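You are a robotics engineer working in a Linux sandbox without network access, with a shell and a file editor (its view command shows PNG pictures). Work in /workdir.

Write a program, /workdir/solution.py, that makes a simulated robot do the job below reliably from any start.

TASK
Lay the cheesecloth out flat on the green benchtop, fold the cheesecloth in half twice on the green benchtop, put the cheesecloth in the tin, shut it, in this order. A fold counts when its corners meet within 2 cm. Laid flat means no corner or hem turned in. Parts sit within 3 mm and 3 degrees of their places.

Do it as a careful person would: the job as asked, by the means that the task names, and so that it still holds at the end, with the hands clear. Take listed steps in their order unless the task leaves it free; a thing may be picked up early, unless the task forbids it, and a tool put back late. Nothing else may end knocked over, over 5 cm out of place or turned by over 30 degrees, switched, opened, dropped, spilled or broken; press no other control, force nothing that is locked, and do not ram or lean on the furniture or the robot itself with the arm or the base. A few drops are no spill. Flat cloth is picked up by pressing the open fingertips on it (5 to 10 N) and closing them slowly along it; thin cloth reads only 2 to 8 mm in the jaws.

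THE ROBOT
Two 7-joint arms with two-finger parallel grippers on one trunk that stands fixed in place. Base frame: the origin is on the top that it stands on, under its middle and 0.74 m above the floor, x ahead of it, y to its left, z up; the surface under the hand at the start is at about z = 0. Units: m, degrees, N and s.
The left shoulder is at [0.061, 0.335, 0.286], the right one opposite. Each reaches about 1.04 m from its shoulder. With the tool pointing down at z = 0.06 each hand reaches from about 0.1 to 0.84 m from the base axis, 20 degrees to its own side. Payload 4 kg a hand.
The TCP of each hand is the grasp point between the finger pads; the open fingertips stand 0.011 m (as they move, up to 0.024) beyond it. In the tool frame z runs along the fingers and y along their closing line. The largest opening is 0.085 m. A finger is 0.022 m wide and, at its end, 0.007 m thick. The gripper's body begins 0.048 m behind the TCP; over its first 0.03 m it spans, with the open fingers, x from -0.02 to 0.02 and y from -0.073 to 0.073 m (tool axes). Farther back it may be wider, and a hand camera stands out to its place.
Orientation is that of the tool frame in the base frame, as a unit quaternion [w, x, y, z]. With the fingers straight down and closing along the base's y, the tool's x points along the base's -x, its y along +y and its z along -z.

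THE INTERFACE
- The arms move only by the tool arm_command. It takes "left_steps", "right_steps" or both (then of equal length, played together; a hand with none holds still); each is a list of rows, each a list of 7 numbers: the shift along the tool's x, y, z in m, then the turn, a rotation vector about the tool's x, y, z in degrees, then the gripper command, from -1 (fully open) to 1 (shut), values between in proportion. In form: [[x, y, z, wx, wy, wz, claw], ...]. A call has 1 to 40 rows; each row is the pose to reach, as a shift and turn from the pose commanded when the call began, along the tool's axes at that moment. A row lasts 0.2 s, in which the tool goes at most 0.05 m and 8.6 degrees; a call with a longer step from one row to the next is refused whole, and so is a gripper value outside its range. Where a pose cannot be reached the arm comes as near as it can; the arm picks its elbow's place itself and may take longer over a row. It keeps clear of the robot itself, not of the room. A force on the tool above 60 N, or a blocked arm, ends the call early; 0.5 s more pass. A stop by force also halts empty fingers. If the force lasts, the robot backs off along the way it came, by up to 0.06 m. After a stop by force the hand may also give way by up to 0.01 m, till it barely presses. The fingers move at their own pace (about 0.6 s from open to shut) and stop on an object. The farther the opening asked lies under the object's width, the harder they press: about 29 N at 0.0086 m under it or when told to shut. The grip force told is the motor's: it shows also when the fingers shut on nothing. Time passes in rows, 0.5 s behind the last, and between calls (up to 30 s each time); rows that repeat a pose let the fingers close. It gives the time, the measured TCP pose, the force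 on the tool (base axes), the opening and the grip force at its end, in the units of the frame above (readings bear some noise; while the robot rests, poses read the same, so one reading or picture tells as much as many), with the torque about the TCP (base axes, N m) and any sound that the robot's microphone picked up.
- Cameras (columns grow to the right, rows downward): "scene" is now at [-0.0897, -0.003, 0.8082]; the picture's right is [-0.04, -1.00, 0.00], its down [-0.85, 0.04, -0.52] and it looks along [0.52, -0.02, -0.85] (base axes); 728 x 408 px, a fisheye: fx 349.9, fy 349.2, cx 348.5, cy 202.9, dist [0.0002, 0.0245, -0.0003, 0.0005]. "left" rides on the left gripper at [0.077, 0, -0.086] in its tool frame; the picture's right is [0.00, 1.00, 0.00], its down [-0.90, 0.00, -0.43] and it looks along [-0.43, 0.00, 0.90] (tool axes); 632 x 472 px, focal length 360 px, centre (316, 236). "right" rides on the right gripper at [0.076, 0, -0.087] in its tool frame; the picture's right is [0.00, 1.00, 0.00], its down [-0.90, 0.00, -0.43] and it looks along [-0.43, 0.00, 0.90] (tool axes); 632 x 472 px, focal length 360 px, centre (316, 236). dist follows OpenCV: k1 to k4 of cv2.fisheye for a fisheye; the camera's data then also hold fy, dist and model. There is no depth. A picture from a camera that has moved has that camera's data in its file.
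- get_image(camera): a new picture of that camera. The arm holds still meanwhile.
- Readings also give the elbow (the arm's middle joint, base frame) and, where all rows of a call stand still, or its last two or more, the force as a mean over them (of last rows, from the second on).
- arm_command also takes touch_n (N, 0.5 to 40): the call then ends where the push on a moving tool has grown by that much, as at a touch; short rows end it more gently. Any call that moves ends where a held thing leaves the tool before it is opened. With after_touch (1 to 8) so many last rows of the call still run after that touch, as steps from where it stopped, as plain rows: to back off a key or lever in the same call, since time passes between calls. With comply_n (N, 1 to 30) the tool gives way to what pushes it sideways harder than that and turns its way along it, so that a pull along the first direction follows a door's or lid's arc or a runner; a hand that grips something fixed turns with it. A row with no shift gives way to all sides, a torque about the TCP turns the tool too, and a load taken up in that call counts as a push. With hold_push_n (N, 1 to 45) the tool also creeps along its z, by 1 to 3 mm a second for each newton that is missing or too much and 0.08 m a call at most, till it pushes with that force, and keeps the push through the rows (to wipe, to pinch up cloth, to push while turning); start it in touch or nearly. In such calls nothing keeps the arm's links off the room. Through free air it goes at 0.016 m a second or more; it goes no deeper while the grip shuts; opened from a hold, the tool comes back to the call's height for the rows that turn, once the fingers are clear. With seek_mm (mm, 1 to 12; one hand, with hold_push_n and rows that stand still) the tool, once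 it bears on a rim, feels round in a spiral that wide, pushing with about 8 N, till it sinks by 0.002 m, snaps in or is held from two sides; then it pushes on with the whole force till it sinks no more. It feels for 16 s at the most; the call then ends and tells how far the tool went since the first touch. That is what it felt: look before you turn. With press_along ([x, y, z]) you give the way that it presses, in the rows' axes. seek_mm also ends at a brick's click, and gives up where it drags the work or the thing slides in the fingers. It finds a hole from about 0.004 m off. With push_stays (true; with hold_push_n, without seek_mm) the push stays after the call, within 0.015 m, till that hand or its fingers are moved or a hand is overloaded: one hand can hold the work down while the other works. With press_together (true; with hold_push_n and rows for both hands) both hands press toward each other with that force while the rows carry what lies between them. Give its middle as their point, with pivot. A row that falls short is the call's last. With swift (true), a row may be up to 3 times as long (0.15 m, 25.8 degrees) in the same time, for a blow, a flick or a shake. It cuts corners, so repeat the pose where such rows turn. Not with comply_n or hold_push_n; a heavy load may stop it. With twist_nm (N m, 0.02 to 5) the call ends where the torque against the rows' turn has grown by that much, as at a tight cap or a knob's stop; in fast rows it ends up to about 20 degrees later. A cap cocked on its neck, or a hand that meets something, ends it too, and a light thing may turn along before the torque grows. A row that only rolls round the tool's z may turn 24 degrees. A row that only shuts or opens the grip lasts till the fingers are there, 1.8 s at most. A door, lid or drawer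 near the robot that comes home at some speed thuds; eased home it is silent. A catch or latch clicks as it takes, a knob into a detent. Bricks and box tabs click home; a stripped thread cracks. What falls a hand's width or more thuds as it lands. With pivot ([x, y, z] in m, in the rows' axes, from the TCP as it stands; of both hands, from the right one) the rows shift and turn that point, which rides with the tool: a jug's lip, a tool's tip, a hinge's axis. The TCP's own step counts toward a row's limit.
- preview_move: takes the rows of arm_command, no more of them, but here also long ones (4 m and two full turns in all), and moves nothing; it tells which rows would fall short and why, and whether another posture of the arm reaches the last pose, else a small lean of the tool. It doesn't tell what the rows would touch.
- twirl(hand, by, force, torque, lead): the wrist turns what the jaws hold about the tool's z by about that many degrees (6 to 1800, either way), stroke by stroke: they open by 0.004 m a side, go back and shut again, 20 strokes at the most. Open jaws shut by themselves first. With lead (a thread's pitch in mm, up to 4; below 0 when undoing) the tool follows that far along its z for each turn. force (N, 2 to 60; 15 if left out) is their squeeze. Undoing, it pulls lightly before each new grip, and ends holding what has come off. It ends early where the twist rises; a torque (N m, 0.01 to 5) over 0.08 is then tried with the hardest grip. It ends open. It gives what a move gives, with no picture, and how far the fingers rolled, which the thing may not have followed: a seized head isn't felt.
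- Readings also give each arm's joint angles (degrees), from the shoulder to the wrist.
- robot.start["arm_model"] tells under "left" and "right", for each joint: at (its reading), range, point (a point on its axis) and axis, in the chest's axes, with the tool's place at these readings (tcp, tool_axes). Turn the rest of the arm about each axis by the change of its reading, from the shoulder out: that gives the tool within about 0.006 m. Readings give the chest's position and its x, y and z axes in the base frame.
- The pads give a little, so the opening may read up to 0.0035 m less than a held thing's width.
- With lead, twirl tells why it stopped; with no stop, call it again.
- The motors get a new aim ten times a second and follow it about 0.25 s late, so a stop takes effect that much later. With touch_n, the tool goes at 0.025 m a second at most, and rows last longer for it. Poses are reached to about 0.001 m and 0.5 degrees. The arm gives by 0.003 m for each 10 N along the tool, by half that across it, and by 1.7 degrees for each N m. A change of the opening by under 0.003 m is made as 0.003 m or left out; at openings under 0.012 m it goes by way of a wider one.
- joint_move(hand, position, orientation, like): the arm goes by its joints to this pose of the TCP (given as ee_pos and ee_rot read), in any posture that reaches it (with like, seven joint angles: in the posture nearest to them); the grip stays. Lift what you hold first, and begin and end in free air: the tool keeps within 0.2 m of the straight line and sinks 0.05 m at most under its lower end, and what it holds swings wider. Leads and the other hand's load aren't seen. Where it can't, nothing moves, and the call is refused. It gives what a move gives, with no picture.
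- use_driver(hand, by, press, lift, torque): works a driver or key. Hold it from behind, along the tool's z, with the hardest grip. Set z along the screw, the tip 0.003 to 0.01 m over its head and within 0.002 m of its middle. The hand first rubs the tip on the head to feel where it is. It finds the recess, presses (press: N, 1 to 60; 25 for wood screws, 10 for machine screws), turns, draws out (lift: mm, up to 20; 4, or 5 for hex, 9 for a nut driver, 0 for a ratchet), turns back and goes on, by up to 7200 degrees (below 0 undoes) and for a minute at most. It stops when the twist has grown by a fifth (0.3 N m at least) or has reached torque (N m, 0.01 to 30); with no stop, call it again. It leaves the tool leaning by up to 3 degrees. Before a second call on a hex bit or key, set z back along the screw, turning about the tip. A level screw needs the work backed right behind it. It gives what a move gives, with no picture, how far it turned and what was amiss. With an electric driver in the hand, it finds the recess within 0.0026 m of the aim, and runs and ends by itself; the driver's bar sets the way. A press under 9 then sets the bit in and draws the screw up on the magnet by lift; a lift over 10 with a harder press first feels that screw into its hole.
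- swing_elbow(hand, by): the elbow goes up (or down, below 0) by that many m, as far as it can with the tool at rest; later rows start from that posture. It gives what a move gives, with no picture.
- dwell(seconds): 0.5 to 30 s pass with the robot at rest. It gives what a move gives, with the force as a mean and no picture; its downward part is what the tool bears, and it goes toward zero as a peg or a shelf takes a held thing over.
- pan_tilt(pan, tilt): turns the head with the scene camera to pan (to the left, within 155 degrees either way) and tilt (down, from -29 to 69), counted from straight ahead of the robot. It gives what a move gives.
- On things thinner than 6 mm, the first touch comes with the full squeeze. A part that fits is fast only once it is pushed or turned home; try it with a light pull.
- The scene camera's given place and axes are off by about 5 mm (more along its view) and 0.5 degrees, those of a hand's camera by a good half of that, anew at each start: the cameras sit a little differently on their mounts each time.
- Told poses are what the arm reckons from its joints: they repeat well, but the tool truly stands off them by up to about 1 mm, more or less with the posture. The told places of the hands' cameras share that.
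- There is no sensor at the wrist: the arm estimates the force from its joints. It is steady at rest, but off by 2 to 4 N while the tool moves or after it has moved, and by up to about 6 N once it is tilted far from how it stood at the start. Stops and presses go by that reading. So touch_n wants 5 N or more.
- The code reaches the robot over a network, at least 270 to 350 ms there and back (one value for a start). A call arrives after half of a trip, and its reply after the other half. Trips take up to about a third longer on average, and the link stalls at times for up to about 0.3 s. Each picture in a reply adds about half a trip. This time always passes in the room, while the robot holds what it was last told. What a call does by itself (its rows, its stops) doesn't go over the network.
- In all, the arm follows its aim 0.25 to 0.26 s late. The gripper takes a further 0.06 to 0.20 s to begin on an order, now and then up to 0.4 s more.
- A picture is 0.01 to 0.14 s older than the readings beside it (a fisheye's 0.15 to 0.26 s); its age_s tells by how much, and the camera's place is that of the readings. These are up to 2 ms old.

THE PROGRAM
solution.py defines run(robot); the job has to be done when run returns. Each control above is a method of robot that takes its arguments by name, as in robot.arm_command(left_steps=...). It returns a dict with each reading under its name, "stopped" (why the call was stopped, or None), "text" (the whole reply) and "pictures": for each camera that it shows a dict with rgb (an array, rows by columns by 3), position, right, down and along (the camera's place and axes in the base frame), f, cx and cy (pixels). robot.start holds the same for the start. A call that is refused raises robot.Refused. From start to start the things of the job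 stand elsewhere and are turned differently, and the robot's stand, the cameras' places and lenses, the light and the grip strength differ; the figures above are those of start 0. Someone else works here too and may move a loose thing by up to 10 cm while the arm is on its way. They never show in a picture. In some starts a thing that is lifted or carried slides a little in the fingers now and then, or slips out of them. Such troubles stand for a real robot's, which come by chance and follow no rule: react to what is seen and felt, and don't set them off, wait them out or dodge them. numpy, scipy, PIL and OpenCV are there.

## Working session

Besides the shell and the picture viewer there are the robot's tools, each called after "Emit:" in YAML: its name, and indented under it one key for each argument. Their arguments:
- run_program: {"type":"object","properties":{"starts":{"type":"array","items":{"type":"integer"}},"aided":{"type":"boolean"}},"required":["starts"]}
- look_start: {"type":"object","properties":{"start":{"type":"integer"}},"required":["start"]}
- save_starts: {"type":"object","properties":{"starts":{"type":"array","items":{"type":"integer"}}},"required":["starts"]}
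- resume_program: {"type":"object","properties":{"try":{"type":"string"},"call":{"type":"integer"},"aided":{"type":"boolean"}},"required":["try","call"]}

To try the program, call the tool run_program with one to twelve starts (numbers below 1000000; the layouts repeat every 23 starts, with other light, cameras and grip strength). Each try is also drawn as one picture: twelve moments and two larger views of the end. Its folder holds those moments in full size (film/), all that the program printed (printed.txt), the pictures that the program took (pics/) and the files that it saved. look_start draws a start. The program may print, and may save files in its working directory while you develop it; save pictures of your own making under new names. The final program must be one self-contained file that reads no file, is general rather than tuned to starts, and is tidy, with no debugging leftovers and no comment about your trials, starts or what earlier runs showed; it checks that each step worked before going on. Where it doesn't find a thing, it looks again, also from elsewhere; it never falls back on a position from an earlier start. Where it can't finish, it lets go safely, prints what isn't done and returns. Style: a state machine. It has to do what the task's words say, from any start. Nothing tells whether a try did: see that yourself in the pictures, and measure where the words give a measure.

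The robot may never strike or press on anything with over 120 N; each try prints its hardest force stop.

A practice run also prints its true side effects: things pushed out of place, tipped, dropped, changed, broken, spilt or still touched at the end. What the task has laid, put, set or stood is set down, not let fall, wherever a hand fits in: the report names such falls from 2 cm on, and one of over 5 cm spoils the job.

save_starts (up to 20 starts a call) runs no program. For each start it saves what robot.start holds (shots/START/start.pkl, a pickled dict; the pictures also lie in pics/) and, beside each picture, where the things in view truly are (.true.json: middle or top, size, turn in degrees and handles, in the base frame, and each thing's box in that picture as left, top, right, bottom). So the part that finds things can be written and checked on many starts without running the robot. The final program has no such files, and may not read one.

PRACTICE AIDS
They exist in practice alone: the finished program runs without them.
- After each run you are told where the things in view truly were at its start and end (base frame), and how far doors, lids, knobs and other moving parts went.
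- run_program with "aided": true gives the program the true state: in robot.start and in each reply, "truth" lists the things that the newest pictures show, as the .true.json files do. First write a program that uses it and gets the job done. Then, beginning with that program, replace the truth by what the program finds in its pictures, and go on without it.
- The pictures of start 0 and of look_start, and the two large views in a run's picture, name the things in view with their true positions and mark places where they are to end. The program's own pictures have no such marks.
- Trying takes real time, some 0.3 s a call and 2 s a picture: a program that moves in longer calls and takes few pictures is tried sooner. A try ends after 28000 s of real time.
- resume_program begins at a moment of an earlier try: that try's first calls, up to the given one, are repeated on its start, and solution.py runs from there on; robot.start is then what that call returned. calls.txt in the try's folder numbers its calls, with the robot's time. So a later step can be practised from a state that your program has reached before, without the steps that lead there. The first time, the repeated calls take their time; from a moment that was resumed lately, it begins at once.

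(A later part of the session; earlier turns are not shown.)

```bash
cd /workdir; cat src/3*.py
```

```text
# ---------------------------------------------------------------- planning

BITE, SIDE_MARGIN = 0.031, 0.015
HEM_DROP, DIAGONAL_DROP = CLOTH - BITE, 0.26
NARROWEST_HOLD, WIDEST_HOLD = 0.22, 0.43
LID_ROOM = 0.035
SLIDING_GAP = 0.06
# How far before the tin's middle the packet is to be in line with the tin
ENTRY = 0.15
# The feet of the trunk and of the arms, and the space behind them
POSTS = [square(np.zeros(2), 0.0, 0.1), *(square(SHOULDER[hand][:2], 0.0, 0.1) for hand in HANDS),
         square(np.array([-0.38, 0.0]), 0.0, 0.76)]


@dataclass
class Grip:
    """How the fingers gather cloth.

    At a hem the inner finger lands on the cloth by the bite, and the outer one beside it by the margin.
    The tilt lowers the outer finger, which ploughs all layers against the inner one, and the hand
    rocks further that way as the fingers near each other. Without a margin both land on the cloth.
    """
    bite: float
    margin: float
    tilt: float
    rock: float
    push: float


TOP_LAYER = Grip(0.037, 0.0, 0.0, 0.0, 5)
HEM = Grip(BITE, 0.006, 3.0, 0.0, 14)
DOUBLE_HEM = Grip(0.035, 0.009, 2.4, 5.6, 22)
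CREASE = Grip(0.028, 0.008, 6.0, 0.0, 10)
STROKE = Grip(0.062, 0.006, -1.5, 0.0, 8)


def tip_height(gap, tilt):
    """The height of a tilted hand whose lower finger stands on the benchtop."""
    return (max(gap, 0.006) / 2 + FINGER) * math.sin(math.radians(tilt)) - 0.8 * retreat(gap)


@dataclass
class Pinch:
    """An open hand on the cloth, and the anchor, where its fingers meet when they are shut."""
    pose: Pose
    anchor: np.ndarray
    inward: float
    cost: float
    grip: Grip

    def closing(self, start, share):
        """The pose at that share of the closing, from the pose in which the hand has come to bear."""
        gap, rock = self.pose.gap * (1 - share), self.grip.rock * min(1.0, share / 0.7) ** 1.5
        rise = tip_height(gap, self.grip.tilt + rock) - tip_height(self.pose.gap, self.grip.tilt) if self.grip.rock else 0.0
        return start.shifted((self.anchor - self.pose.xy) * share, gap=gap, z=start.z + rise,
                             lean=start.lean - rock * direction(self.inward))

    def untilted(self):
        return np.add(self.pose.lean, self.grip.tilt * direction(self.inward))


def pinches_at(hand, anchor, inward, grip, ease=True):
    """The ways in which a hand can pinch at the anchor, closing along the inward heading."""
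    way, gap = direction(inward), grip.bite + grip.margin
    centre = anchor - way * gap / 2 if grip.margin else anchor
    poses = [Pose(centre, 0.0, yaw, gap, -grip.tilt * way) for yaw in yaw_choices(hand, centre, inward + 90, 180)]
    options = [eased(hand, pose) if ease else (0.0, pose) for pose in poses]
    return [Pinch(pose, anchor, inward, cost, grip) for cost, pose in options]


def strokes_at(hand, edge, outward, reach):
    """The ways to iron up to an edge: a pinch in reverse, whose inner finger pins the cloth."""
    return pinches_at(hand, edge - reach * direction(outward), outward + 180, replace(STROKE, bite=reach))


def footprint(pose, beyond, half_width):
    """The rectangle round the fingertips that reaches so far beyond the gap."""
    across = direction(pose.yaw)
    return np.array([pose.xy + a * half_width * across + b * (pose.gap / 2 + beyond) * leftward(across)
                     for a, b in ((1, 1), (-1, 1), (-1, -1), (1, -1))])


def clear_of_boxes(pose, eyes):
    """Whether fingers on the benchtop, and their links above, keep clear of the tin and the lid."""
    return (clearance(footprint(pose, 0.028, 0.02 + length(pose.lean) * 0.0008), eyes.tin.outline()) > 0
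            and clearance(footprint(pose, 0.015, 0.016), eyes.lid.outline()) > 0)


def fingers_fit(pinch, eyes):
    return depth_inside(eyes.bench, footprint(pinch.pose, 0.002, 0.003)).min() > 0 and clear_of_boxes(pinch.pose, eyes)


def leaned_apart(pinches):
    """The pinches with the wrists leaned away from each other as far as they need, and the cost of it all."""
    options = []
    for angle in (0, 8, 16, 24):
        poses = {}
        for hand, pinch in pinches.items():
            way = direction(pinch.pose.yaw)
            away = pinch.anchor - np.mean([other.anchor for other in pinches.values()], axis=0)
            poses[hand] = pinch.pose.but(lean=np.add(pinch.pose.lean, way * angle * np.sign(way @ away)))
        tight = crowding(*(arm_balls(*entry) for entry in poses.items()))
        costs = [tight] + [strain(hand, pose) + length(pose.lean) * 0.015 for hand, pose in poses.items()]
        options.append((costs, {hand: replace(pinches[hand], pose=pose) for hand, pose in poses.items()}))
        if tight == 0:
            break
    return min(options, key=lambda option: total(option[0]))


def touchdown(drop, run):
    return ((run, drop + 0.05), (run - 0.005, drop + 0.016), (max(run - 0.125, drop - 0.04), drop - 0.034),
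            (0.5 * drop, 0.44 * drop), (0.19 * drop, 0.125 * drop), (0.06 * drop, 0.012), (0.0, 0.006))


@dataclass
class Workplace:
    """Where the flat cloth is to lie, the way it is laid, and the run-up that the arms allow."""
    centre: np.ndarray
    yaw: float
    run_up: float

    def point(self, ahead, left):
        return self.centre + ahead * direction(self.yaw) + left * direction(self.yaw + 90)

    def outline(self):
        return square(self.centre, self.yaw, CLOTH)

    def stages(self, drop=HEM_DROP):
        """Laying cloth that hangs by that drop: how far the hands are from their goal, and how high.

        The free hem touches down on a shallow slope, so that it trails and is not tucked under.
        """
        return touchdown(drop, min(self.run_up, drop + 0.15))

    def holding(self, hand, span, yaw, stage):
        """The cost and the pose of a hand at a stage of the laying, that span from the other hand."""
        back, z = stage
        return eased(hand, Pose(self.point(CLOTH / 2 - BITE - back, SIDE[hand] * span / 2), z, yaw, 0.0), z < 0.1)

    def reach_costs(self):
        """What it costs the arms to hang the cloth up here and to pinch its near and its far corners."""
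        costs = []
        for back, z in (self.stages()[0], (CLOTH - 2 * BITE, 0.0), (0.0, 0.0)):
            spots = {hand: self.point(CLOTH / 2 - BITE - back, SIDE[hand] * (CLOTH / 2 - SIDE_MARGIN)) for hand in HANDS}
            options = {hand: easiest(hand, Pose(spots[hand], z, self.yaw + 90, 0.0), 180, z < 0.1) for hand in HANDS}
            costs += [cost for cost, _ in options.values()] + [crowding(*(arm_balls(hand, options[hand][1]) for hand in HANDS))]
        return costs


def workplaces(eyes):
    """Places for the flat cloth, by the room round them and the ease of reach. The lid may have to make way."""
    roomy = []
    for x, y, yaw in itertools.product(np.arange(0.28, 0.56, 0.015), np.arange(-0.18, 0.19, 0.02), range(-45, 46, 15)):
        place = Workplace(np.array([x, y]), float(yaw), 0.0)
        outline = place.outline()
        edge = ramp(depth_inside(eyes.bench, outline).min(), 0.045, 0.012)
        near_tin = ramp(clearance(outline, eyes.tin.outline()), 0.08, 0.025) if edge < 1 else 1
        if near_tin < 1:
            near_lid = ramp(clearance(outline, eyes.lid.outline()), 0.06, LID_ROOM)
            near_posts = max(ramp(length(place.point(-0.16, SIDE[hand] * 0.16) - SHOULDER[hand][:2]), 0.27, 0.1)
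                             for hand in HANDS)
            room = edge ** 2 + near_tin ** 2 + 0.3 * min(near_lid, 1) + 0.02 * near_lid + abs(yaw) / 70 + 8 * y ** 2
            roomy.append((room + near_posts ** 2, room, place))
    rated = []
    for _, room, place in sorted(roomy, key=lambda entry: entry[0])[:60]:
        for run_up in (0.43, 0.40, 0.37, 0.34):
            option = replace(place, run_up=run_up)
            costs = np.array(option.reach_costs())
            rated.append((room + (costs ** 2).sum() + 10 * ramp(costs.max(), 0.9, 1.9) + 5 * (0.43 - run_up), option))
            if costs[:3].max() < 0.3:
                break
    return [place for _, place in sorted(rated, key=lambda entry: entry[0])]


def tip_pinches(hand, tip, sense, top_only):
    """The ways to pinch a tip. A square one is pinched across the hem that follows (sense 1) or precedes it."""
    turn = sense * max(0.0, 45 - max(0.0, abs(tip.opening - 90) - 10))
    depth = 0.05 if top_only else 0.035 + 0.015 * ramp(tip.opening, 70, 40)
    anchor = tip.xy + depth * direction(tip.inward + 0.42 * turn)
    return pinches_at(hand, anchor, tip.inward + turn, TOP_LAYER if top_only else HEM)


def hem_doubt(cloth, tips, start, end):
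    """How unlikely it is that two tips, the end anticlockwise from the start, are the ends of one hem."""
    arc = (end.arc - start.arc) % cloth.girth
    passed = [tip.merit for tip in tips if 0 < (tip.arc - start.arc) % cloth.girth < arc]
    usual = min(CLOTH, cloth.girth / 4)
    return (2 - start.merit - end.merit + 0.6 * max(passed + [0.0]) + ramp(arc, usual + 0.04, usual + 0.22)
            + ramp(arc / usual, 0.8, 0.25) + ramp(length(end.xy - start.xy), CLOTH + 0.015, CLOTH + 0.07))


def best_hem_grip(cloth, place, eyes, bias, top_only):
    """The two-handed grip on the tips that most likely end one hem: the pinches and the yaws to lay it with.

    bias(start, end) adds to the doubt about two tips, and top_only(tip) tells how to pinch one.
    Laying the cloth turned over leaves the pinched pleats on top, where they can be ironed.
    """
    tips = cloth.tips()[:8]
    light = [top_only(tip) for tip in tips]
    unturned = 0.15 + ramp(cloth.area / CLOTH ** 2, 0.6, 0.95)

    def reachable(hand, k, sense):
        return [pinch for pinch in tip_pinches(hand, tips[k], sense, light[k]) if fingers_fit(pinch, eyes)]

    best = math.inf, None
    for doubt, first, second in sorted((hem_doubt(cloth, tips, tips[a], tips[b]) + bias(tips[a], tips[b]), a, b)
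                                       for a, b in itertools.permutations(range(len(tips)), 2)):
        if doubt > best[0]:
            break
        for turned_over in (True, False):
            left, right = ((first, 1), (second, -1)) if turned_over else ((second, -1), (first, 1))
            for pair in itertools.product(reachable("left", *left), reachable("right", *right)):
                cost, grip = hem_grip(dict(zip(HANDS, pair)), place, turned_over)
                best = min(best, (doubt + cost + (0 if turned_over else unturned), grip), key=lambda option: option[0])
    return best[1]


def hem_grip(pinches, place, turned_over):
    """The cost of lifting and laying the cloth with these pinches, and the grip."""
    apart = pinches["left"].anchor - pinches["right"].anchor
    swing = abs(wrap(heading(apart) - place.yaw - 90))
    if swing > 115 or max(pinch.cost for pinch in pinches.values()) > 1:
        return math.inf, None
    costs, pinches = leaned_apart(pinches)
    inward, span = place.yaw + (0 if turned_over else 180), max(length(apart), NARROWEST_HOLD)
    yaws, hang = {}, {}
    for hand, pinch in pinches.items():
        wanted = pinch.pose.yaw + wrap(inward - pinch.inward)
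        middle = easiest_yaw(hand, place.point(0.0, SIDE[hand] * span / 2))
        yaws[hand] = float(np.clip(wanted, middle - 135, middle + 135))
        (high, hang[hand]), (low, _) = (place.holding(hand, span, yaws[hand], place.stages()[k]) for k in (0, -1))
        costs += [high, low, abs(wanted - yaws[hand]) / 60]
    costs.append(max(crowding(*(arm_balls(hand, between(pinches[hand].pose, hang[hand], share)) for hand in HANDS))
                     for share in (0.25, 0.5, 0.75, 1)))
    return 0.4 * total(costs) + (swing / 180) ** 2, (pinches, yaws)


@dataclass
class Style:
    """How a hem is folded over.

    The hands take it at these shares of its length and carry it on an arc of that height. They come to rest
    short of the opposite hem and aside toward the loose edge, slide on while they open, and sweep on from there.
    """
    shares: tuple
    grip: Grip
    height: float
    rest: float
    short: float
    aside: float
    slide: float
    sweep: float


FIRST = Style((0.06, 0.94), replace(HEM, bite=0.026), 0.165, 0.010, 0.016, 0.0, 0.0175, 0.0)
SECOND = Style((0.47,), DOUBLE_HEM, 0.1, 0.011, 0.034, 0.004, 0.0, 0.038)


@dataclass
class Fold:
    """A way to fold: the pinches, the poses at the top of the arc and at its end, and where the cloth will then lie."""
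    cost: float
    pinches: dict
    tops: dict
    goals: dict
    across: np.ndarray
    outline: np.ndarray


def plan_fold(corners, side, eyes, style, loose=(0.0, 0.0)):
    """The cheapest way to carry that side of the cloth over to the opposite one. Shares count from the loose end."""
    lifted, targets = corners[[side, (side + 1) % 4]], corners[[(side + 3) % 4, (side + 2) % 4]]
    across = unit(targets.mean(axis=0) - lifted.mean(axis=0))
    best = Fold(math.inf, {}, {}, {}, across, np.vstack([(lifted + targets) / 2, targets[::-1]]))
    shares = np.array(style.shares) if (lifted[0] - lifted[1]) @ loose >= 0 else 1 - np.array(style.shares)
    anchors, goals = (ends[0] + np.outer(shares, ends[1] - ends[0]) + by
                      for ends, by in ((lifted, style.grip.bite * across), (targets, style.aside * np.array(loose) - style.short * across)))
    for hands in itertools.permutations(HANDS, len(shares)):
        for choice in itertools.product(*(pinches_at(hand, anchor, heading(across), style.grip, ease=False)
                                          for hand, anchor in zip(hands, anchors))):
            pinches, cost, stations = dict(zip(hands, choice)), 0.0, []
            arrivals = {hand: Pose(goal, style.rest, pinches[hand].pose.yaw, 0.0) for hand, goal in zip(hands, goals)}
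            tops = {hand: pose.but(xy=(pose.xy + pinches[hand].anchor) / 2, z=style.height) for hand, pose in arrivals.items()}
            for poses, stiffness in (({hand: pinches[hand].pose for hand in hands}, 0.035), (arrivals, 0.015), (tops, 0.015)):
                if cost < best.cost:
                    more, poses = eased_together(poses, stiffness)
                    cost += more
                    stations.append(poses)
            if cost < best.cost:
                pinches = {hand: replace(pinch, pose=stations[0][hand]) for hand, pinch in pinches.items()}
                swept = [pose.shifted((style.slide + style.sweep) * across, gap=0.035) for pose in stations[1].values()]
                if all(fingers_fit(pinch, eyes) for pinch in pinches.values()) and all(clear_of_boxes(pose, eyes) for pose in swept):
                    best = replace(best, cost=cost, pinches=pinches, goals=stations[1], tops=stations[2])
    return best


def second_fold(corners, first, eyes, tried=()):
    """The best way to fold the strip that a fold in that direction has left, and its cost with that of stowing.

    The directions that have been tried are left out.
    """
    folds = [plan_fold(corners, side, eyes, SECOND, first) for side, (a, b) in enumerate(sides(corners))
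             if length(b - a) < 0.75 * CLOTH and all(leftward(b - a) @ way < 0 for way in tried)]
    return min(((fold.cost + min(plan_stowing(fold.outline, fold.across, eyes).cost, 0.3), fold) for fold in folds),
               key=lambda option: option[0])


def first_fold(corners, laid, eyes):
    """The best way to fold the flat cloth.

    The hem that it was laid by, in that direction, is curled up and makes the neatest fold.
    """
    def cost(fold):
        return fold.cost + 1.5 * fold.across @ laid + min(second_fold(fold.outline, fold.across, eyes)[0], 3)

    return min((plan_fold(corners, side, eyes, FIRST) for side in range(4)), key=cost)


def room_round(outline, eyes):
    """How far cloth with this outline lies from the benchtop's edge and from all that stands on it."""
    return min(depth_inside(eyes.bench, outline).min(),
               *(clearance(outline, other) for other in (eyes.tin.outline(), eyes.lid.outline(), *POSTS)))


def free_slide(corners, by, turn, eyes):
    """Short steps (shift, turn) that bring the cloth to its goal clear of all things; None if there is no such way."""
    least, goal = min(0.008, room_round(corners, eyes) - 0.001), np.array([*by, turn])
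    for halt in (goal / 2, goal * (1, 1, 0), goal * (0, 0, 1)):
        steps = [np.zeros(3)]
        for end in (halt, goal):
            rest = end - steps[-1]
            steps += list(np.linspace(steps[-1], end, 1 + math.ceil(max(length(rest[:2]) / 0.007, abs(rest[2]) / 6)))[1:])
        if all(room_round(moved(corners, step[:2], step[2]), eyes) > least for step in steps[::-2]):
            return steps
    return None


def plan_sliding(corners, moves, cost_there, eyes):
    """The best of these moves (shift, turn) for the folded cloth: a hand and its poses on the cloth's middle; or None."""
    middle, best = corners.mean(axis=0), (math.inf, None)
    for by, turn in sorted(moves, key=lambda move: length(move[0])):
        cost = length(by) + abs(turn) / 1000
        steps = free_slide(corners, by, turn, eyes) if cost < best[0] else None
        cost += cost_there(moved(corners, by, turn), turn) if steps else math.inf
        for hand in HANDS if cost < best[0] else ():
            for yaw in yaw_choices(hand, middle, heading(corners[2] - corners[0]), 90):
                poses = [Pose(middle + step[:2], 0.009 - retreat(SLIDING_GAP), yaw + step[2], SLIDING_GAP) for step in steps]
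                effort = total([max(strain(hand, pose) for pose in poses[:1] + poses[::-4])])
                best = min(best, (cost + effort, (hand, poses)), key=lambda option: option[0])
    return best[1]


def shifts():
    return [(far * direction(angle), 0.0) for far in (0.03, 0.06, 0.1, 0.15) for angle in range(0, 360, 45)]


def moves_to_tin(corners, across, tin):
    """The moves that bring the packet in front of a side of the tin, with its last crease ahead."""
    inward, moves = crease_of(corners, across)[1], []
    for way, slant, run_up in itertools.product(tin.ways_in(), (0, -8, 8, -16, 16, -24, 24), (0.05, 0.09, 0.13)):
        back = heading(-way) + slant
        middle = tin.centre - ENTRY * way + (run_up + CLOTH / 4) * direction(back)
        moves.append((middle - corners.mean(axis=0), wrap(back - heading(inward))))
    return moves


def crease_of(corners, across):
    """The middle of the crease that a fold in that direction has made, and the way from there into the cloth."""
    a, b = max(sides(corners), key=lambda side: leftward(side[1] - side[0]) @ across)
    return (a + b) / 2, leftward(unit(b - a))


@dataclass
class Stowing:
    """A way to draw the packet into the tin: the hand, its pinch, its poses from there on, and their direction."""
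    cost: float = math.inf
    hand: str = None
    pinch: Pinch = None
    path: list = None
    way: np.ndarray = None


def plan_stowing(corners, across, eyes):
    """The cheapest way to take the packet by its last crease and draw it straight over the rim into the tin."""
    tin, best = eyes.tin, Stowing()
    crease, inward = crease_of(corners, across)
    way = min(tin.ways_in(), key=lambda way: way @ inward)
    turn, ahead = wrap(heading(-way) - heading(inward)), tin.centre - ENTRY * way - crease
    lane = hull(corners, square(tin.centre - TIN / 2 * way, tin.yaw, CLOTH / 2))
    askew = [abs(turn) / 30, abs(ahead @ leftward(inward)) / (0.03 + 0.25 * length(ahead)), ramp(ahead @ way, 0.04, 0.015)]
    if max(askew) > 1 or any(clearance(lane, other) < 0 for other in (eyes.lid.outline(), *POSTS)):
        return best
    end = CLOTH / 4 - CREASE.bite + 0.01
    stages = ((-0.17, 0.07), (-0.11, 0.07), (-0.06, 0.03), (-0.02, 0.02), (end - 0.01, 0.018), (end, 0.012))
    for hand in HANDS:
        for pinch in pinches_at(hand, crease + CREASE.bite * inward, heading(inward), CREASE):
            if pinch.cost < 1 and fingers_fit(pinch, eyes):
                costs, path = zip(*(eased(hand, Pose(tin.centre + far * way, z, pinch.pose.yaw + turn, 0.0)) for far, z in stages))
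                option = Stowing(total([pinch.cost, max(costs), *askew]), hand, pinch, path, way)
                best = min(best, option, key=lambda option: option.cost)
    return best


def knob_pose(lid, yaw, lean):
    """The open hand round the knob of a lid, leaning toward its yaw."""
    knob = lid.centre - 0.02 * np.array(lid.slope)
    return Pose(knob - direction(yaw) * 0.019 * math.sin(math.radians(lean)),
                lid.z + 0.005 + abs(lean) * 0.0002 + 0.03 * length(lid.slope), yaw, 0.075, direction(yaw) * lean)


def lid_grip(hand, lid, goal):
    """The cheapest grip that takes the lid to the goal: its cost, its first pose and its last."""
    options = []
    turn = wrap(goal.yaw - lid.yaw, 90)
    for lean in (0, 10, -10, 20, -20):
        for yaw in yaw_choices(hand, lid.centre, lid.yaw, 22.5):
            start, end = knob_pose(lid, yaw, lean), knob_pose(goal, yaw + turn, lean)
            cost = max(strain(hand, start), strain(hand, end)) + abs(lean) * 0.025 + 2 * abs(direction(yaw) @ lid.slope)
            options.append((cost + abs(yaw - easiest_yaw(hand, lid.centre)) / 2000, start, end))
        if min(option[0] for option in options) < 0.25:
            break
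    return min(options, key=lambda option: option[0])


def lid_way(hand, lid, start, end):
    """The poses between two grips on the lid, each with the lid's outline: an arc that gives way to the posts."""
    way = []
    for share in np.linspace(0, 1, 11):
        pose = between(start, end, share, SHOULDER[hand][:2])
        outline = square(pose.xy, lid.yaw + pose.yaw - start.yaw, LID)
        by = next(by for by in np.arange(0, 0.5, 0.01)
                  if share in (0, 1) or all(clearance(outline + (by, 0), post) > 0.01 for post in POSTS))
        way.append((pose.shifted((by, 0)), outline + (by, 0)))
    return way


def lid_move(eyes, keep_clear, to_hand=None):
    """A hand and a near, free spot for the lid, which to_hand must reach if it is given. None if there is none."""
    def reach(hand, lid):
        return easiest(hand, knob_pose(lid, 0.0, 0), 60)[0]

    along, across = eyes.bench[1] - eyes.bench[0], eyes.bench[3] - eyes.bench[0]
    spots = []
    for a, b in itertools.product(*(np.arange(LID / 2 - 0.015, length(way) - LID / 2 + 0.02, 0.015)
                                    for way in (along, across))):
        spot = Box(eyes.bench[0] + a * unit(along) + b * unit(across), heading(along), LID, LID_PLATE)
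        cramp = max(ramp(depth_inside(eyes.bench, spot.outline()).min(), 0.02, -0.025),
                    *(ramp(clearance(spot.outline(), other), 0.05, 0.01)
                      for other in (eyes.tin.outline(), *POSTS, *keep_clear)))
        remote = ramp(length(spot.centre - SHOULDER[to_hand][:2]), 0.56, 0.8) if to_hand else 0.0
        spots += [(cramp ** 2 + remote + length(spot.centre - eyes.lid.centre), spot)] if cramp < 1 else []
    taking, options = {hand: reach(hand, eyes.lid) for hand in HANDS}, []
    for (cost, spot), hand in itertools.product(sorted(spots, key=lambda entry: entry[0]), HANDS):
        if taking[hand] < 1 and all(cost < option[0] for option in options):
            effort = total([taking[hand], reach(hand, spot), reach(to_hand or hand, spot)])
            options += [(cost + 2 * effort, hand, spot)] if effort < math.inf else []
    return min(options, key=lambda option: option[0])[1:] if options else None
```

```bash
cd /workdir; head -300 src/4*.py
```

```text
# ---------------------------------------------------------------- the job

FLAT, HALF = (0.338, 0.368), (0.16, 0.192)
# Openings of the shut jaws: on nothing, and on both layers of a double hem
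EMPTY, BOTH_LAYERS = 0.0006, (0.005, 0.0085)
# How far the top corner may seem from the one under it, after one fold and after two
STRIP_GAP, PACKET_GAP = 0.013, 0.017
STEPS = ("lay the cloth flat", "fold it once", "fold it again", "put it in the tin", "shut the tin")


class Job:
    """The state machine: each state is a method that returns the next one, or None at the end."""

    VISITS = {"survey": 14, "make_room": 10, "inspect": 200, "unfold": 12, "spread": 80, "check_flat": 60, "iron": 50,
              "fold_once": 20, "check_strip": 80, "fold_again": 40, "change_ends": 30, "check_packet": 20, "slide": 20, "stow": 12,
              "check_tin": 20, "take_out": 8, "bring_lid": 16, "shut": 10, "check_lid": 10, "finish": 2}

    def __init__(self, robot):
        self.robot = robot
        self.arms = Arms(robot)
        self.eyes = Eyes(robot, self.arms)
        self.dice = np.random.default_rng(0)
        self.visits = Counter()
        self.done = 0
        self.folds = []
        self.place = self.cloth = self.corners = self.expected = self.sliding = None
        self.flaws, self.ironings, self.ends_tried = [], 0, []
        self.last_held, self.held_a_hem = None, False
        self.best_area, self.stalls = 0.0, 0

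    def run(self):
        state = self.survey
        while state:
            name = state.__name__
            self.visits[name] += 1
            try:
                if self.visits[name] > self.VISITS[name]:
                    raise Stuck(f"'{name}' was tried too often")
                state = state()
            except (Setback, self.robot.Refused) as trouble:
                print(f"{name}: {trouble}")
                self.let_go()
                state = self.after(trouble)
            except Stuck as trouble:
                self.let_go()
                print(f"Stopped, as {trouble}. Not done: {', '.join(STEPS[self.done:])}.")
                return

    def after(self, trouble):
        """The state that looks at things anew after a setback."""
        if isinstance(trouble, Lost) or (self.place is None and self.done < 4):
            return self.survey
        return self.bring_lid if self.done >= 4 else self.inspect

    # ------------------------------------------------------------ states

    def survey(self):
        eyes = self.eyes
        eyes.survey()
        if self.done >= 4:
            return self.bring_lid
        self.place, self.cloth = None, eyes.search_cloth()
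        if eyes.hand is None:
            eyes.calibrate()
        eyes.tin, _ = eyes.measure(eyes.tin, False, eyes.hand)
        return self.make_room

    def make_room(self):
        """Choose where to spread the cloth, and move the lid aside if it lies there."""
        eyes = self.eyes
        heap = [bounding_rectangle(self.cloth.outline)] if self.cloth else []
        for place in workplaces(eyes)[::2]:
            free = clearance(place.outline(), eyes.lid.outline()) > LID_ROOM
            move = None if free else lid_move(eyes, [square(place.centre, place.yaw, CLOTH + 2 * LID_ROOM), *heap])
            if free or move:
                if move:
                    self.move_lid(*move, heap)
                self.place = place
                self.expected = (self.cloth.centre, place.yaw) if self.cloth else None
                return self.inspect
        raise Stuck("there is no room to lay the cloth flat")

    def inspect(self):
        """Look at the cloth: is it a flat square, a strip that has been folded once, a packet, or none of these?"""
        self.cloth = self.look_at_cloth()
        if self.cloth is None:
            return self.check_tin
        shapes = ((FLAT, FLAT, self.check_flat), (FLAT, HALF, self.check_strip), (HALF, HALF, self.check_packet))
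        for count, (long_side, short_side, check) in enumerate(shapes[:len(self.folds) + 1]):
            self.corners = self.cloth.shaped(long_side, short_side)
            if self.corners is not None and depth_inside(self.eyes.bench, self.corners).min() > 0:
                self.folds = self.folds[:count]
                return check
        return self.start_over()

    def unfold(self):
        """A packet that has turned out badly is opened by the top one of its loose corners."""
        tip = max(self.cloth.tips(), key=lambda tip: tip.xy @ sum(self.folds))
        self.folds = []
        options = [(pinch.cost, hand, pinch) for hand in HANDS for pinch in tip_pinches(hand, tip, 0, True)
                   if pinch.cost < 1 and fingers_fit(pinch, self.eyes)]
        if not options:
            return self.spread
        self.expected, self.last_held = (self.place.centre, self.place.yaw), None
        self.pull_out(*min(options, key=lambda option: option[0])[1:])
        return self.inspect

    def spread(self):
        """Hang the cloth up by two tips and lay it down; tips that were hidden come out that way.

        Chance has the more say in the choice of tips the longer the cloth has not come out any wider.
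        """
        self.stalls = 0 if self.cloth.area > self.best_area + 0.008 else self.stalls + 1
        self.best_area, self.ironings = max(self.best_area, self.cloth.area), 0
        layered = 0.36 < self.cloth.area / CLOTH ** 2 < 0.62

        def was_held(tip):
            return self.last_held is not None and np.linalg.norm(self.last_held - tip.xy, axis=1).min() < 0.07

        def bias(start, end):
            known = (-1.0 if self.held_a_hem else 1.5) if was_held(start) and was_held(end) else 0.0
            return known + 0.1 * min(self.stalls, 4) * self.dice.standard_normal()

        def top_only(tip):
            if was_held(tip):
                return layered and self.held_a_hem
            return layered and self.stalls > 0 and 65 < tip.opening < 130 and self.dice.random() < 0.7

        grip = best_hem_grip(self.cloth, self.place, self.eyes, bias, top_only)
        self.expected, self.last_held, self.held_a_hem = (self.place.centre, self.place.yaw), None, False
        if grip is None or self.stalls % 6 == 5:
            self.pull_out(*self.single_pinch())
        else:
            self.pinch(grip[0])
            self.lay(grip[1])
        return self.inspect

    def check_flat(self):
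        """See whether the cloth lies without a ridge, and with no corner or hem turned in."""
        self.flaws = self.cloth.flaws(self.corners)
        if len(self.cloth.creases(0.006)) > 300 or (self.flaws and self.ironings >= 2):
            return self.start_over()
        if self.flaws:
            return self.iron
        self.done, self.best_area = 1, 0.0
        return self.fold_once

    def iron(self):
        """Stroke turned corners and hems outward."""
        self.ironings += 1
        for edge, outward in self.flaws:
            options = [(stroke.cost + length(edge - SHOULDER[hand][:2]), hand, stroke) for hand in HANDS
                       for stroke in strokes_at(hand, edge, outward, 0.055 if self.folds else 0.072)
                       if stroke.cost < 1 and fingers_fit(stroke, self.eyes)]
            if options:
                _, hand, stroke = min(options, key=lambda option: option[0])
                self.approach({hand: stroke.pose.but(xy=stroke.anchor, gap=0.0)})
                self.stroke({hand: stroke})
        return self.inspect

    def fold_once(self):
        fold = first_fold(self.corners, direction(self.place.yaw), self.eyes)
        if fold.cost == math.inf:
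            return self.start_over()
        self.pinch(fold.pinches)
        self.fold_over(fold, FIRST)
        return self.inspect

    def check_strip(self):
        """See whether the corners meet at both ends of the strip."""
        loose = self.folds[0]
        self.flaws = self.cloth.flaws(self.corners)
        for aside in (leftward(loose), -leftward(loose)):
            corner = max(self.corners, key=lambda point: point @ (loose + aside))
            if self.eyes.corner_gap(corner, unit(loose + aside)) > (STRIP_GAP if self.ironings else 0.0085):
                self.flaws.append((corner - 0.014 * aside, heading(loose)))
        if self.flaws:
            return self.iron if self.ironings < 2 else self.start_over()
        self.done = 2
        return self.fold_again

    def fold_again(self):
        """Fold from an end only where the jaws hold both of its layers; else let it go and try the other end."""
        def best(corners):
            return second_fold(corners, self.folds[0], self.eyes, self.ends_tried)

        fold = best(self.corners)[1]
        if fold.cost == math.inf:
            return self.make_way(shifts(), lambda corners, turn: best(corners)[0])
        (hand, pinch), = fold.pinches.items()
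        self.pinch(fold.pinches)
        if BOTH_LAYERS[0] - 0.0001 * self.visits["fold_once"] < self.arms.opening(hand) < BOTH_LAYERS[1]:
            self.fold_over(fold, SECOND)
            return self.inspect
        self.unpinch(hand, pinch, -fold.across)
        if not self.ends_tried:
            self.ends_tried.append(fold.across)
            return self.change_ends
        self.folds, self.done = [], 0
        return self.inspect

    def change_ends(self):
        """Find the corners of the strip anew, by its tips, since the end that has been pinched is dented."""
        cloth = self.cloth = self.look_at_cloth()
        if cloth is None:
            return self.inspect
        loose, ahead = self.folds[0], self.ends_tried[0]
        dented, fresh, closed = map(cloth.tip_toward, (loose - ahead, loose + ahead, ahead - loose))
        self.corners = anticlockwise([dented, fresh, closed, closed + dented - fresh])
        if (abs(length(fresh - dented) - CLOTH) > 0.025 or not HALF[0] < length(fresh - closed) < HALF[1]
                or self.eyes.corner_gap(dented, unit(loose - ahead)) > STRIP_GAP):
            return self.start_over()
        return self.fold_again

    def check_packet(self):
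        """See whether the top corner of the packet meets the others."""
        outward = unit(sum(self.folds))
        if self.eyes.corner_gap(max(self.corners, key=lambda point: point @ outward), outward) > PACKET_GAP:
            return self.start_over()
        self.done = 3
        return self.stow

    def slide(self):
        """Press on the middle of the folded cloth and slide and turn it, as it is, to where the arms can go on with it."""
        arms, (hand, poses) = self.arms, self.sliding
        self.approach({hand: poses[0]})
        arms.move(Leg({hand: poses[0]}, 0.015))
        arms.send([arms.all([hand])] * 4, hold_push_n=6)
        for first in range(1, len(poses), 40):
            arms.send([{hand: pose.but(z=arms.pose[hand].z)} for pose in poses[first:first + 40]], hold_push_n=6)
        by, turn = arms.pose[hand].xy - poses[0].xy, arms.pose[hand].yaw - poses[0].yaw
        self.folds = [direction(heading(fold) + turn) for fold in self.folds]
        self.expected, self.last_held = (arms.pose[hand].xy, heading(self.folds[-1])), self.last_held + by
        arms.lift([hand], 0.05)
        return self.change_ends if self.ends_tried else self.inspect

    def stow(self):
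        """Take the packet by its last crease and draw it over the rim into the tin."""
        across = self.folds[1]
        plan = plan_stowing(self.corners, across, self.eyes)
        if plan.cost > (3.0 if self.sliding else 0.25):
            return self.make_way(moves_to_tin(self.corners, across, self.eyes.tin),
                                 lambda corners, turn: plan_stowing(corners, direction(heading(across) + turn), self.eyes).cost)
        self.done, hand = 2, plan.hand
        self.pinch({hand: plan.pinch})
        halfway = between(self.arms.pose[hand], plan.path[0], 0.5).but(z=0.04)
        self.carry(*(Leg({hand: pose}, 0.015) for pose in (halfway, *plan.path[:3])))
        self.carry(*(Leg({hand: pose}, 0.012) for pose in plan.path[3:]))
        self.release([hand], 0.012 * plan.way, height=0.07)
        return self.check_tin

    def check_tin(self):
        """See whether the folded cloth lies inside the tin."""
        eyes = self.eyes
        eyes.tin, view = eyes.measure(eyes.tin, False, eyes.hand)
        self.cloth = find_cloth_in_tin(view, eyes.tin)
        if self.cloth is None:
            self.expected = None
            return self.inspect
        if len(self.folds) == 2 and self.cloth.shaped(HALF, HALF) is not None:
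            self.done = 4
            return self.bring_lid
        return self.take_out

    def take_out(self):
        """The cloth lies in the tin, but not folded: back onto the benchtop with it."""
        self.folds, self.done, self.best_area = [], 0, 0.0
        hand, tin = self.eyes.hand, self.eyes.tin
        spots = square(tin.centre, tin.yaw, 0.12)
        anchor = min([*spots, *(spots + np.roll(spots, 1, axis=0)) / 2, tin.centre], key=lambda spot: length(spot - self.cloth.centre))
        self.expected = self.place.centre, self.place.yaw
        self.pull_out(hand, min(pinches_at(hand, anchor, tin.yaw, TOP_LAYER), key=lambda pinch: pinch.cost))
        return self.inspect

    def bring_lid(self):
        """Get the lid onto the benchtop within reach of the hand at the tin."""
        eyes = self.eyes
        on_tin = clearance(eyes.lid.outline(), eyes.tin.outline()) < 0.005
        effort = max(lid_grip(eyes.hand, eyes.lid, self.seat())[0], viewpoint(eyes.hand, eyes.lid.centre, LID_PLATE + 0.42, eyes.lid.yaw, 90.0)[0])
        if not on_tin and effort < 0.5 + 0.05 * self.visits["bring_lid"]:
            return self.shut
        move = lid_move(eyes, [], eyes.hand)
        if move is None:
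            raise Stuck("the lid is out of reach")
        self.move_lid(*move, [])
        return self.check_tin if on_tin else self.bring_lid

    def shut(self):
        """Measure the tin and the lid with the same camera, and lower the one into the other."""
        eyes, hand = self.eyes, self.eyes.hand
        eyes.tin, _ = eyes.measure(eyes.tin, False, hand)
        eyes.lid, _ = eyes.measure(eyes.lid, True, hand)
        if lid_grip(hand, eyes.lid, self.seat())[0] > 1.5:
            return self.bring_lid
        self.carry_lid(hand, self.seat(), TIN_RIM + 0.01)
        return self.check_lid

    def check_lid(self):
```

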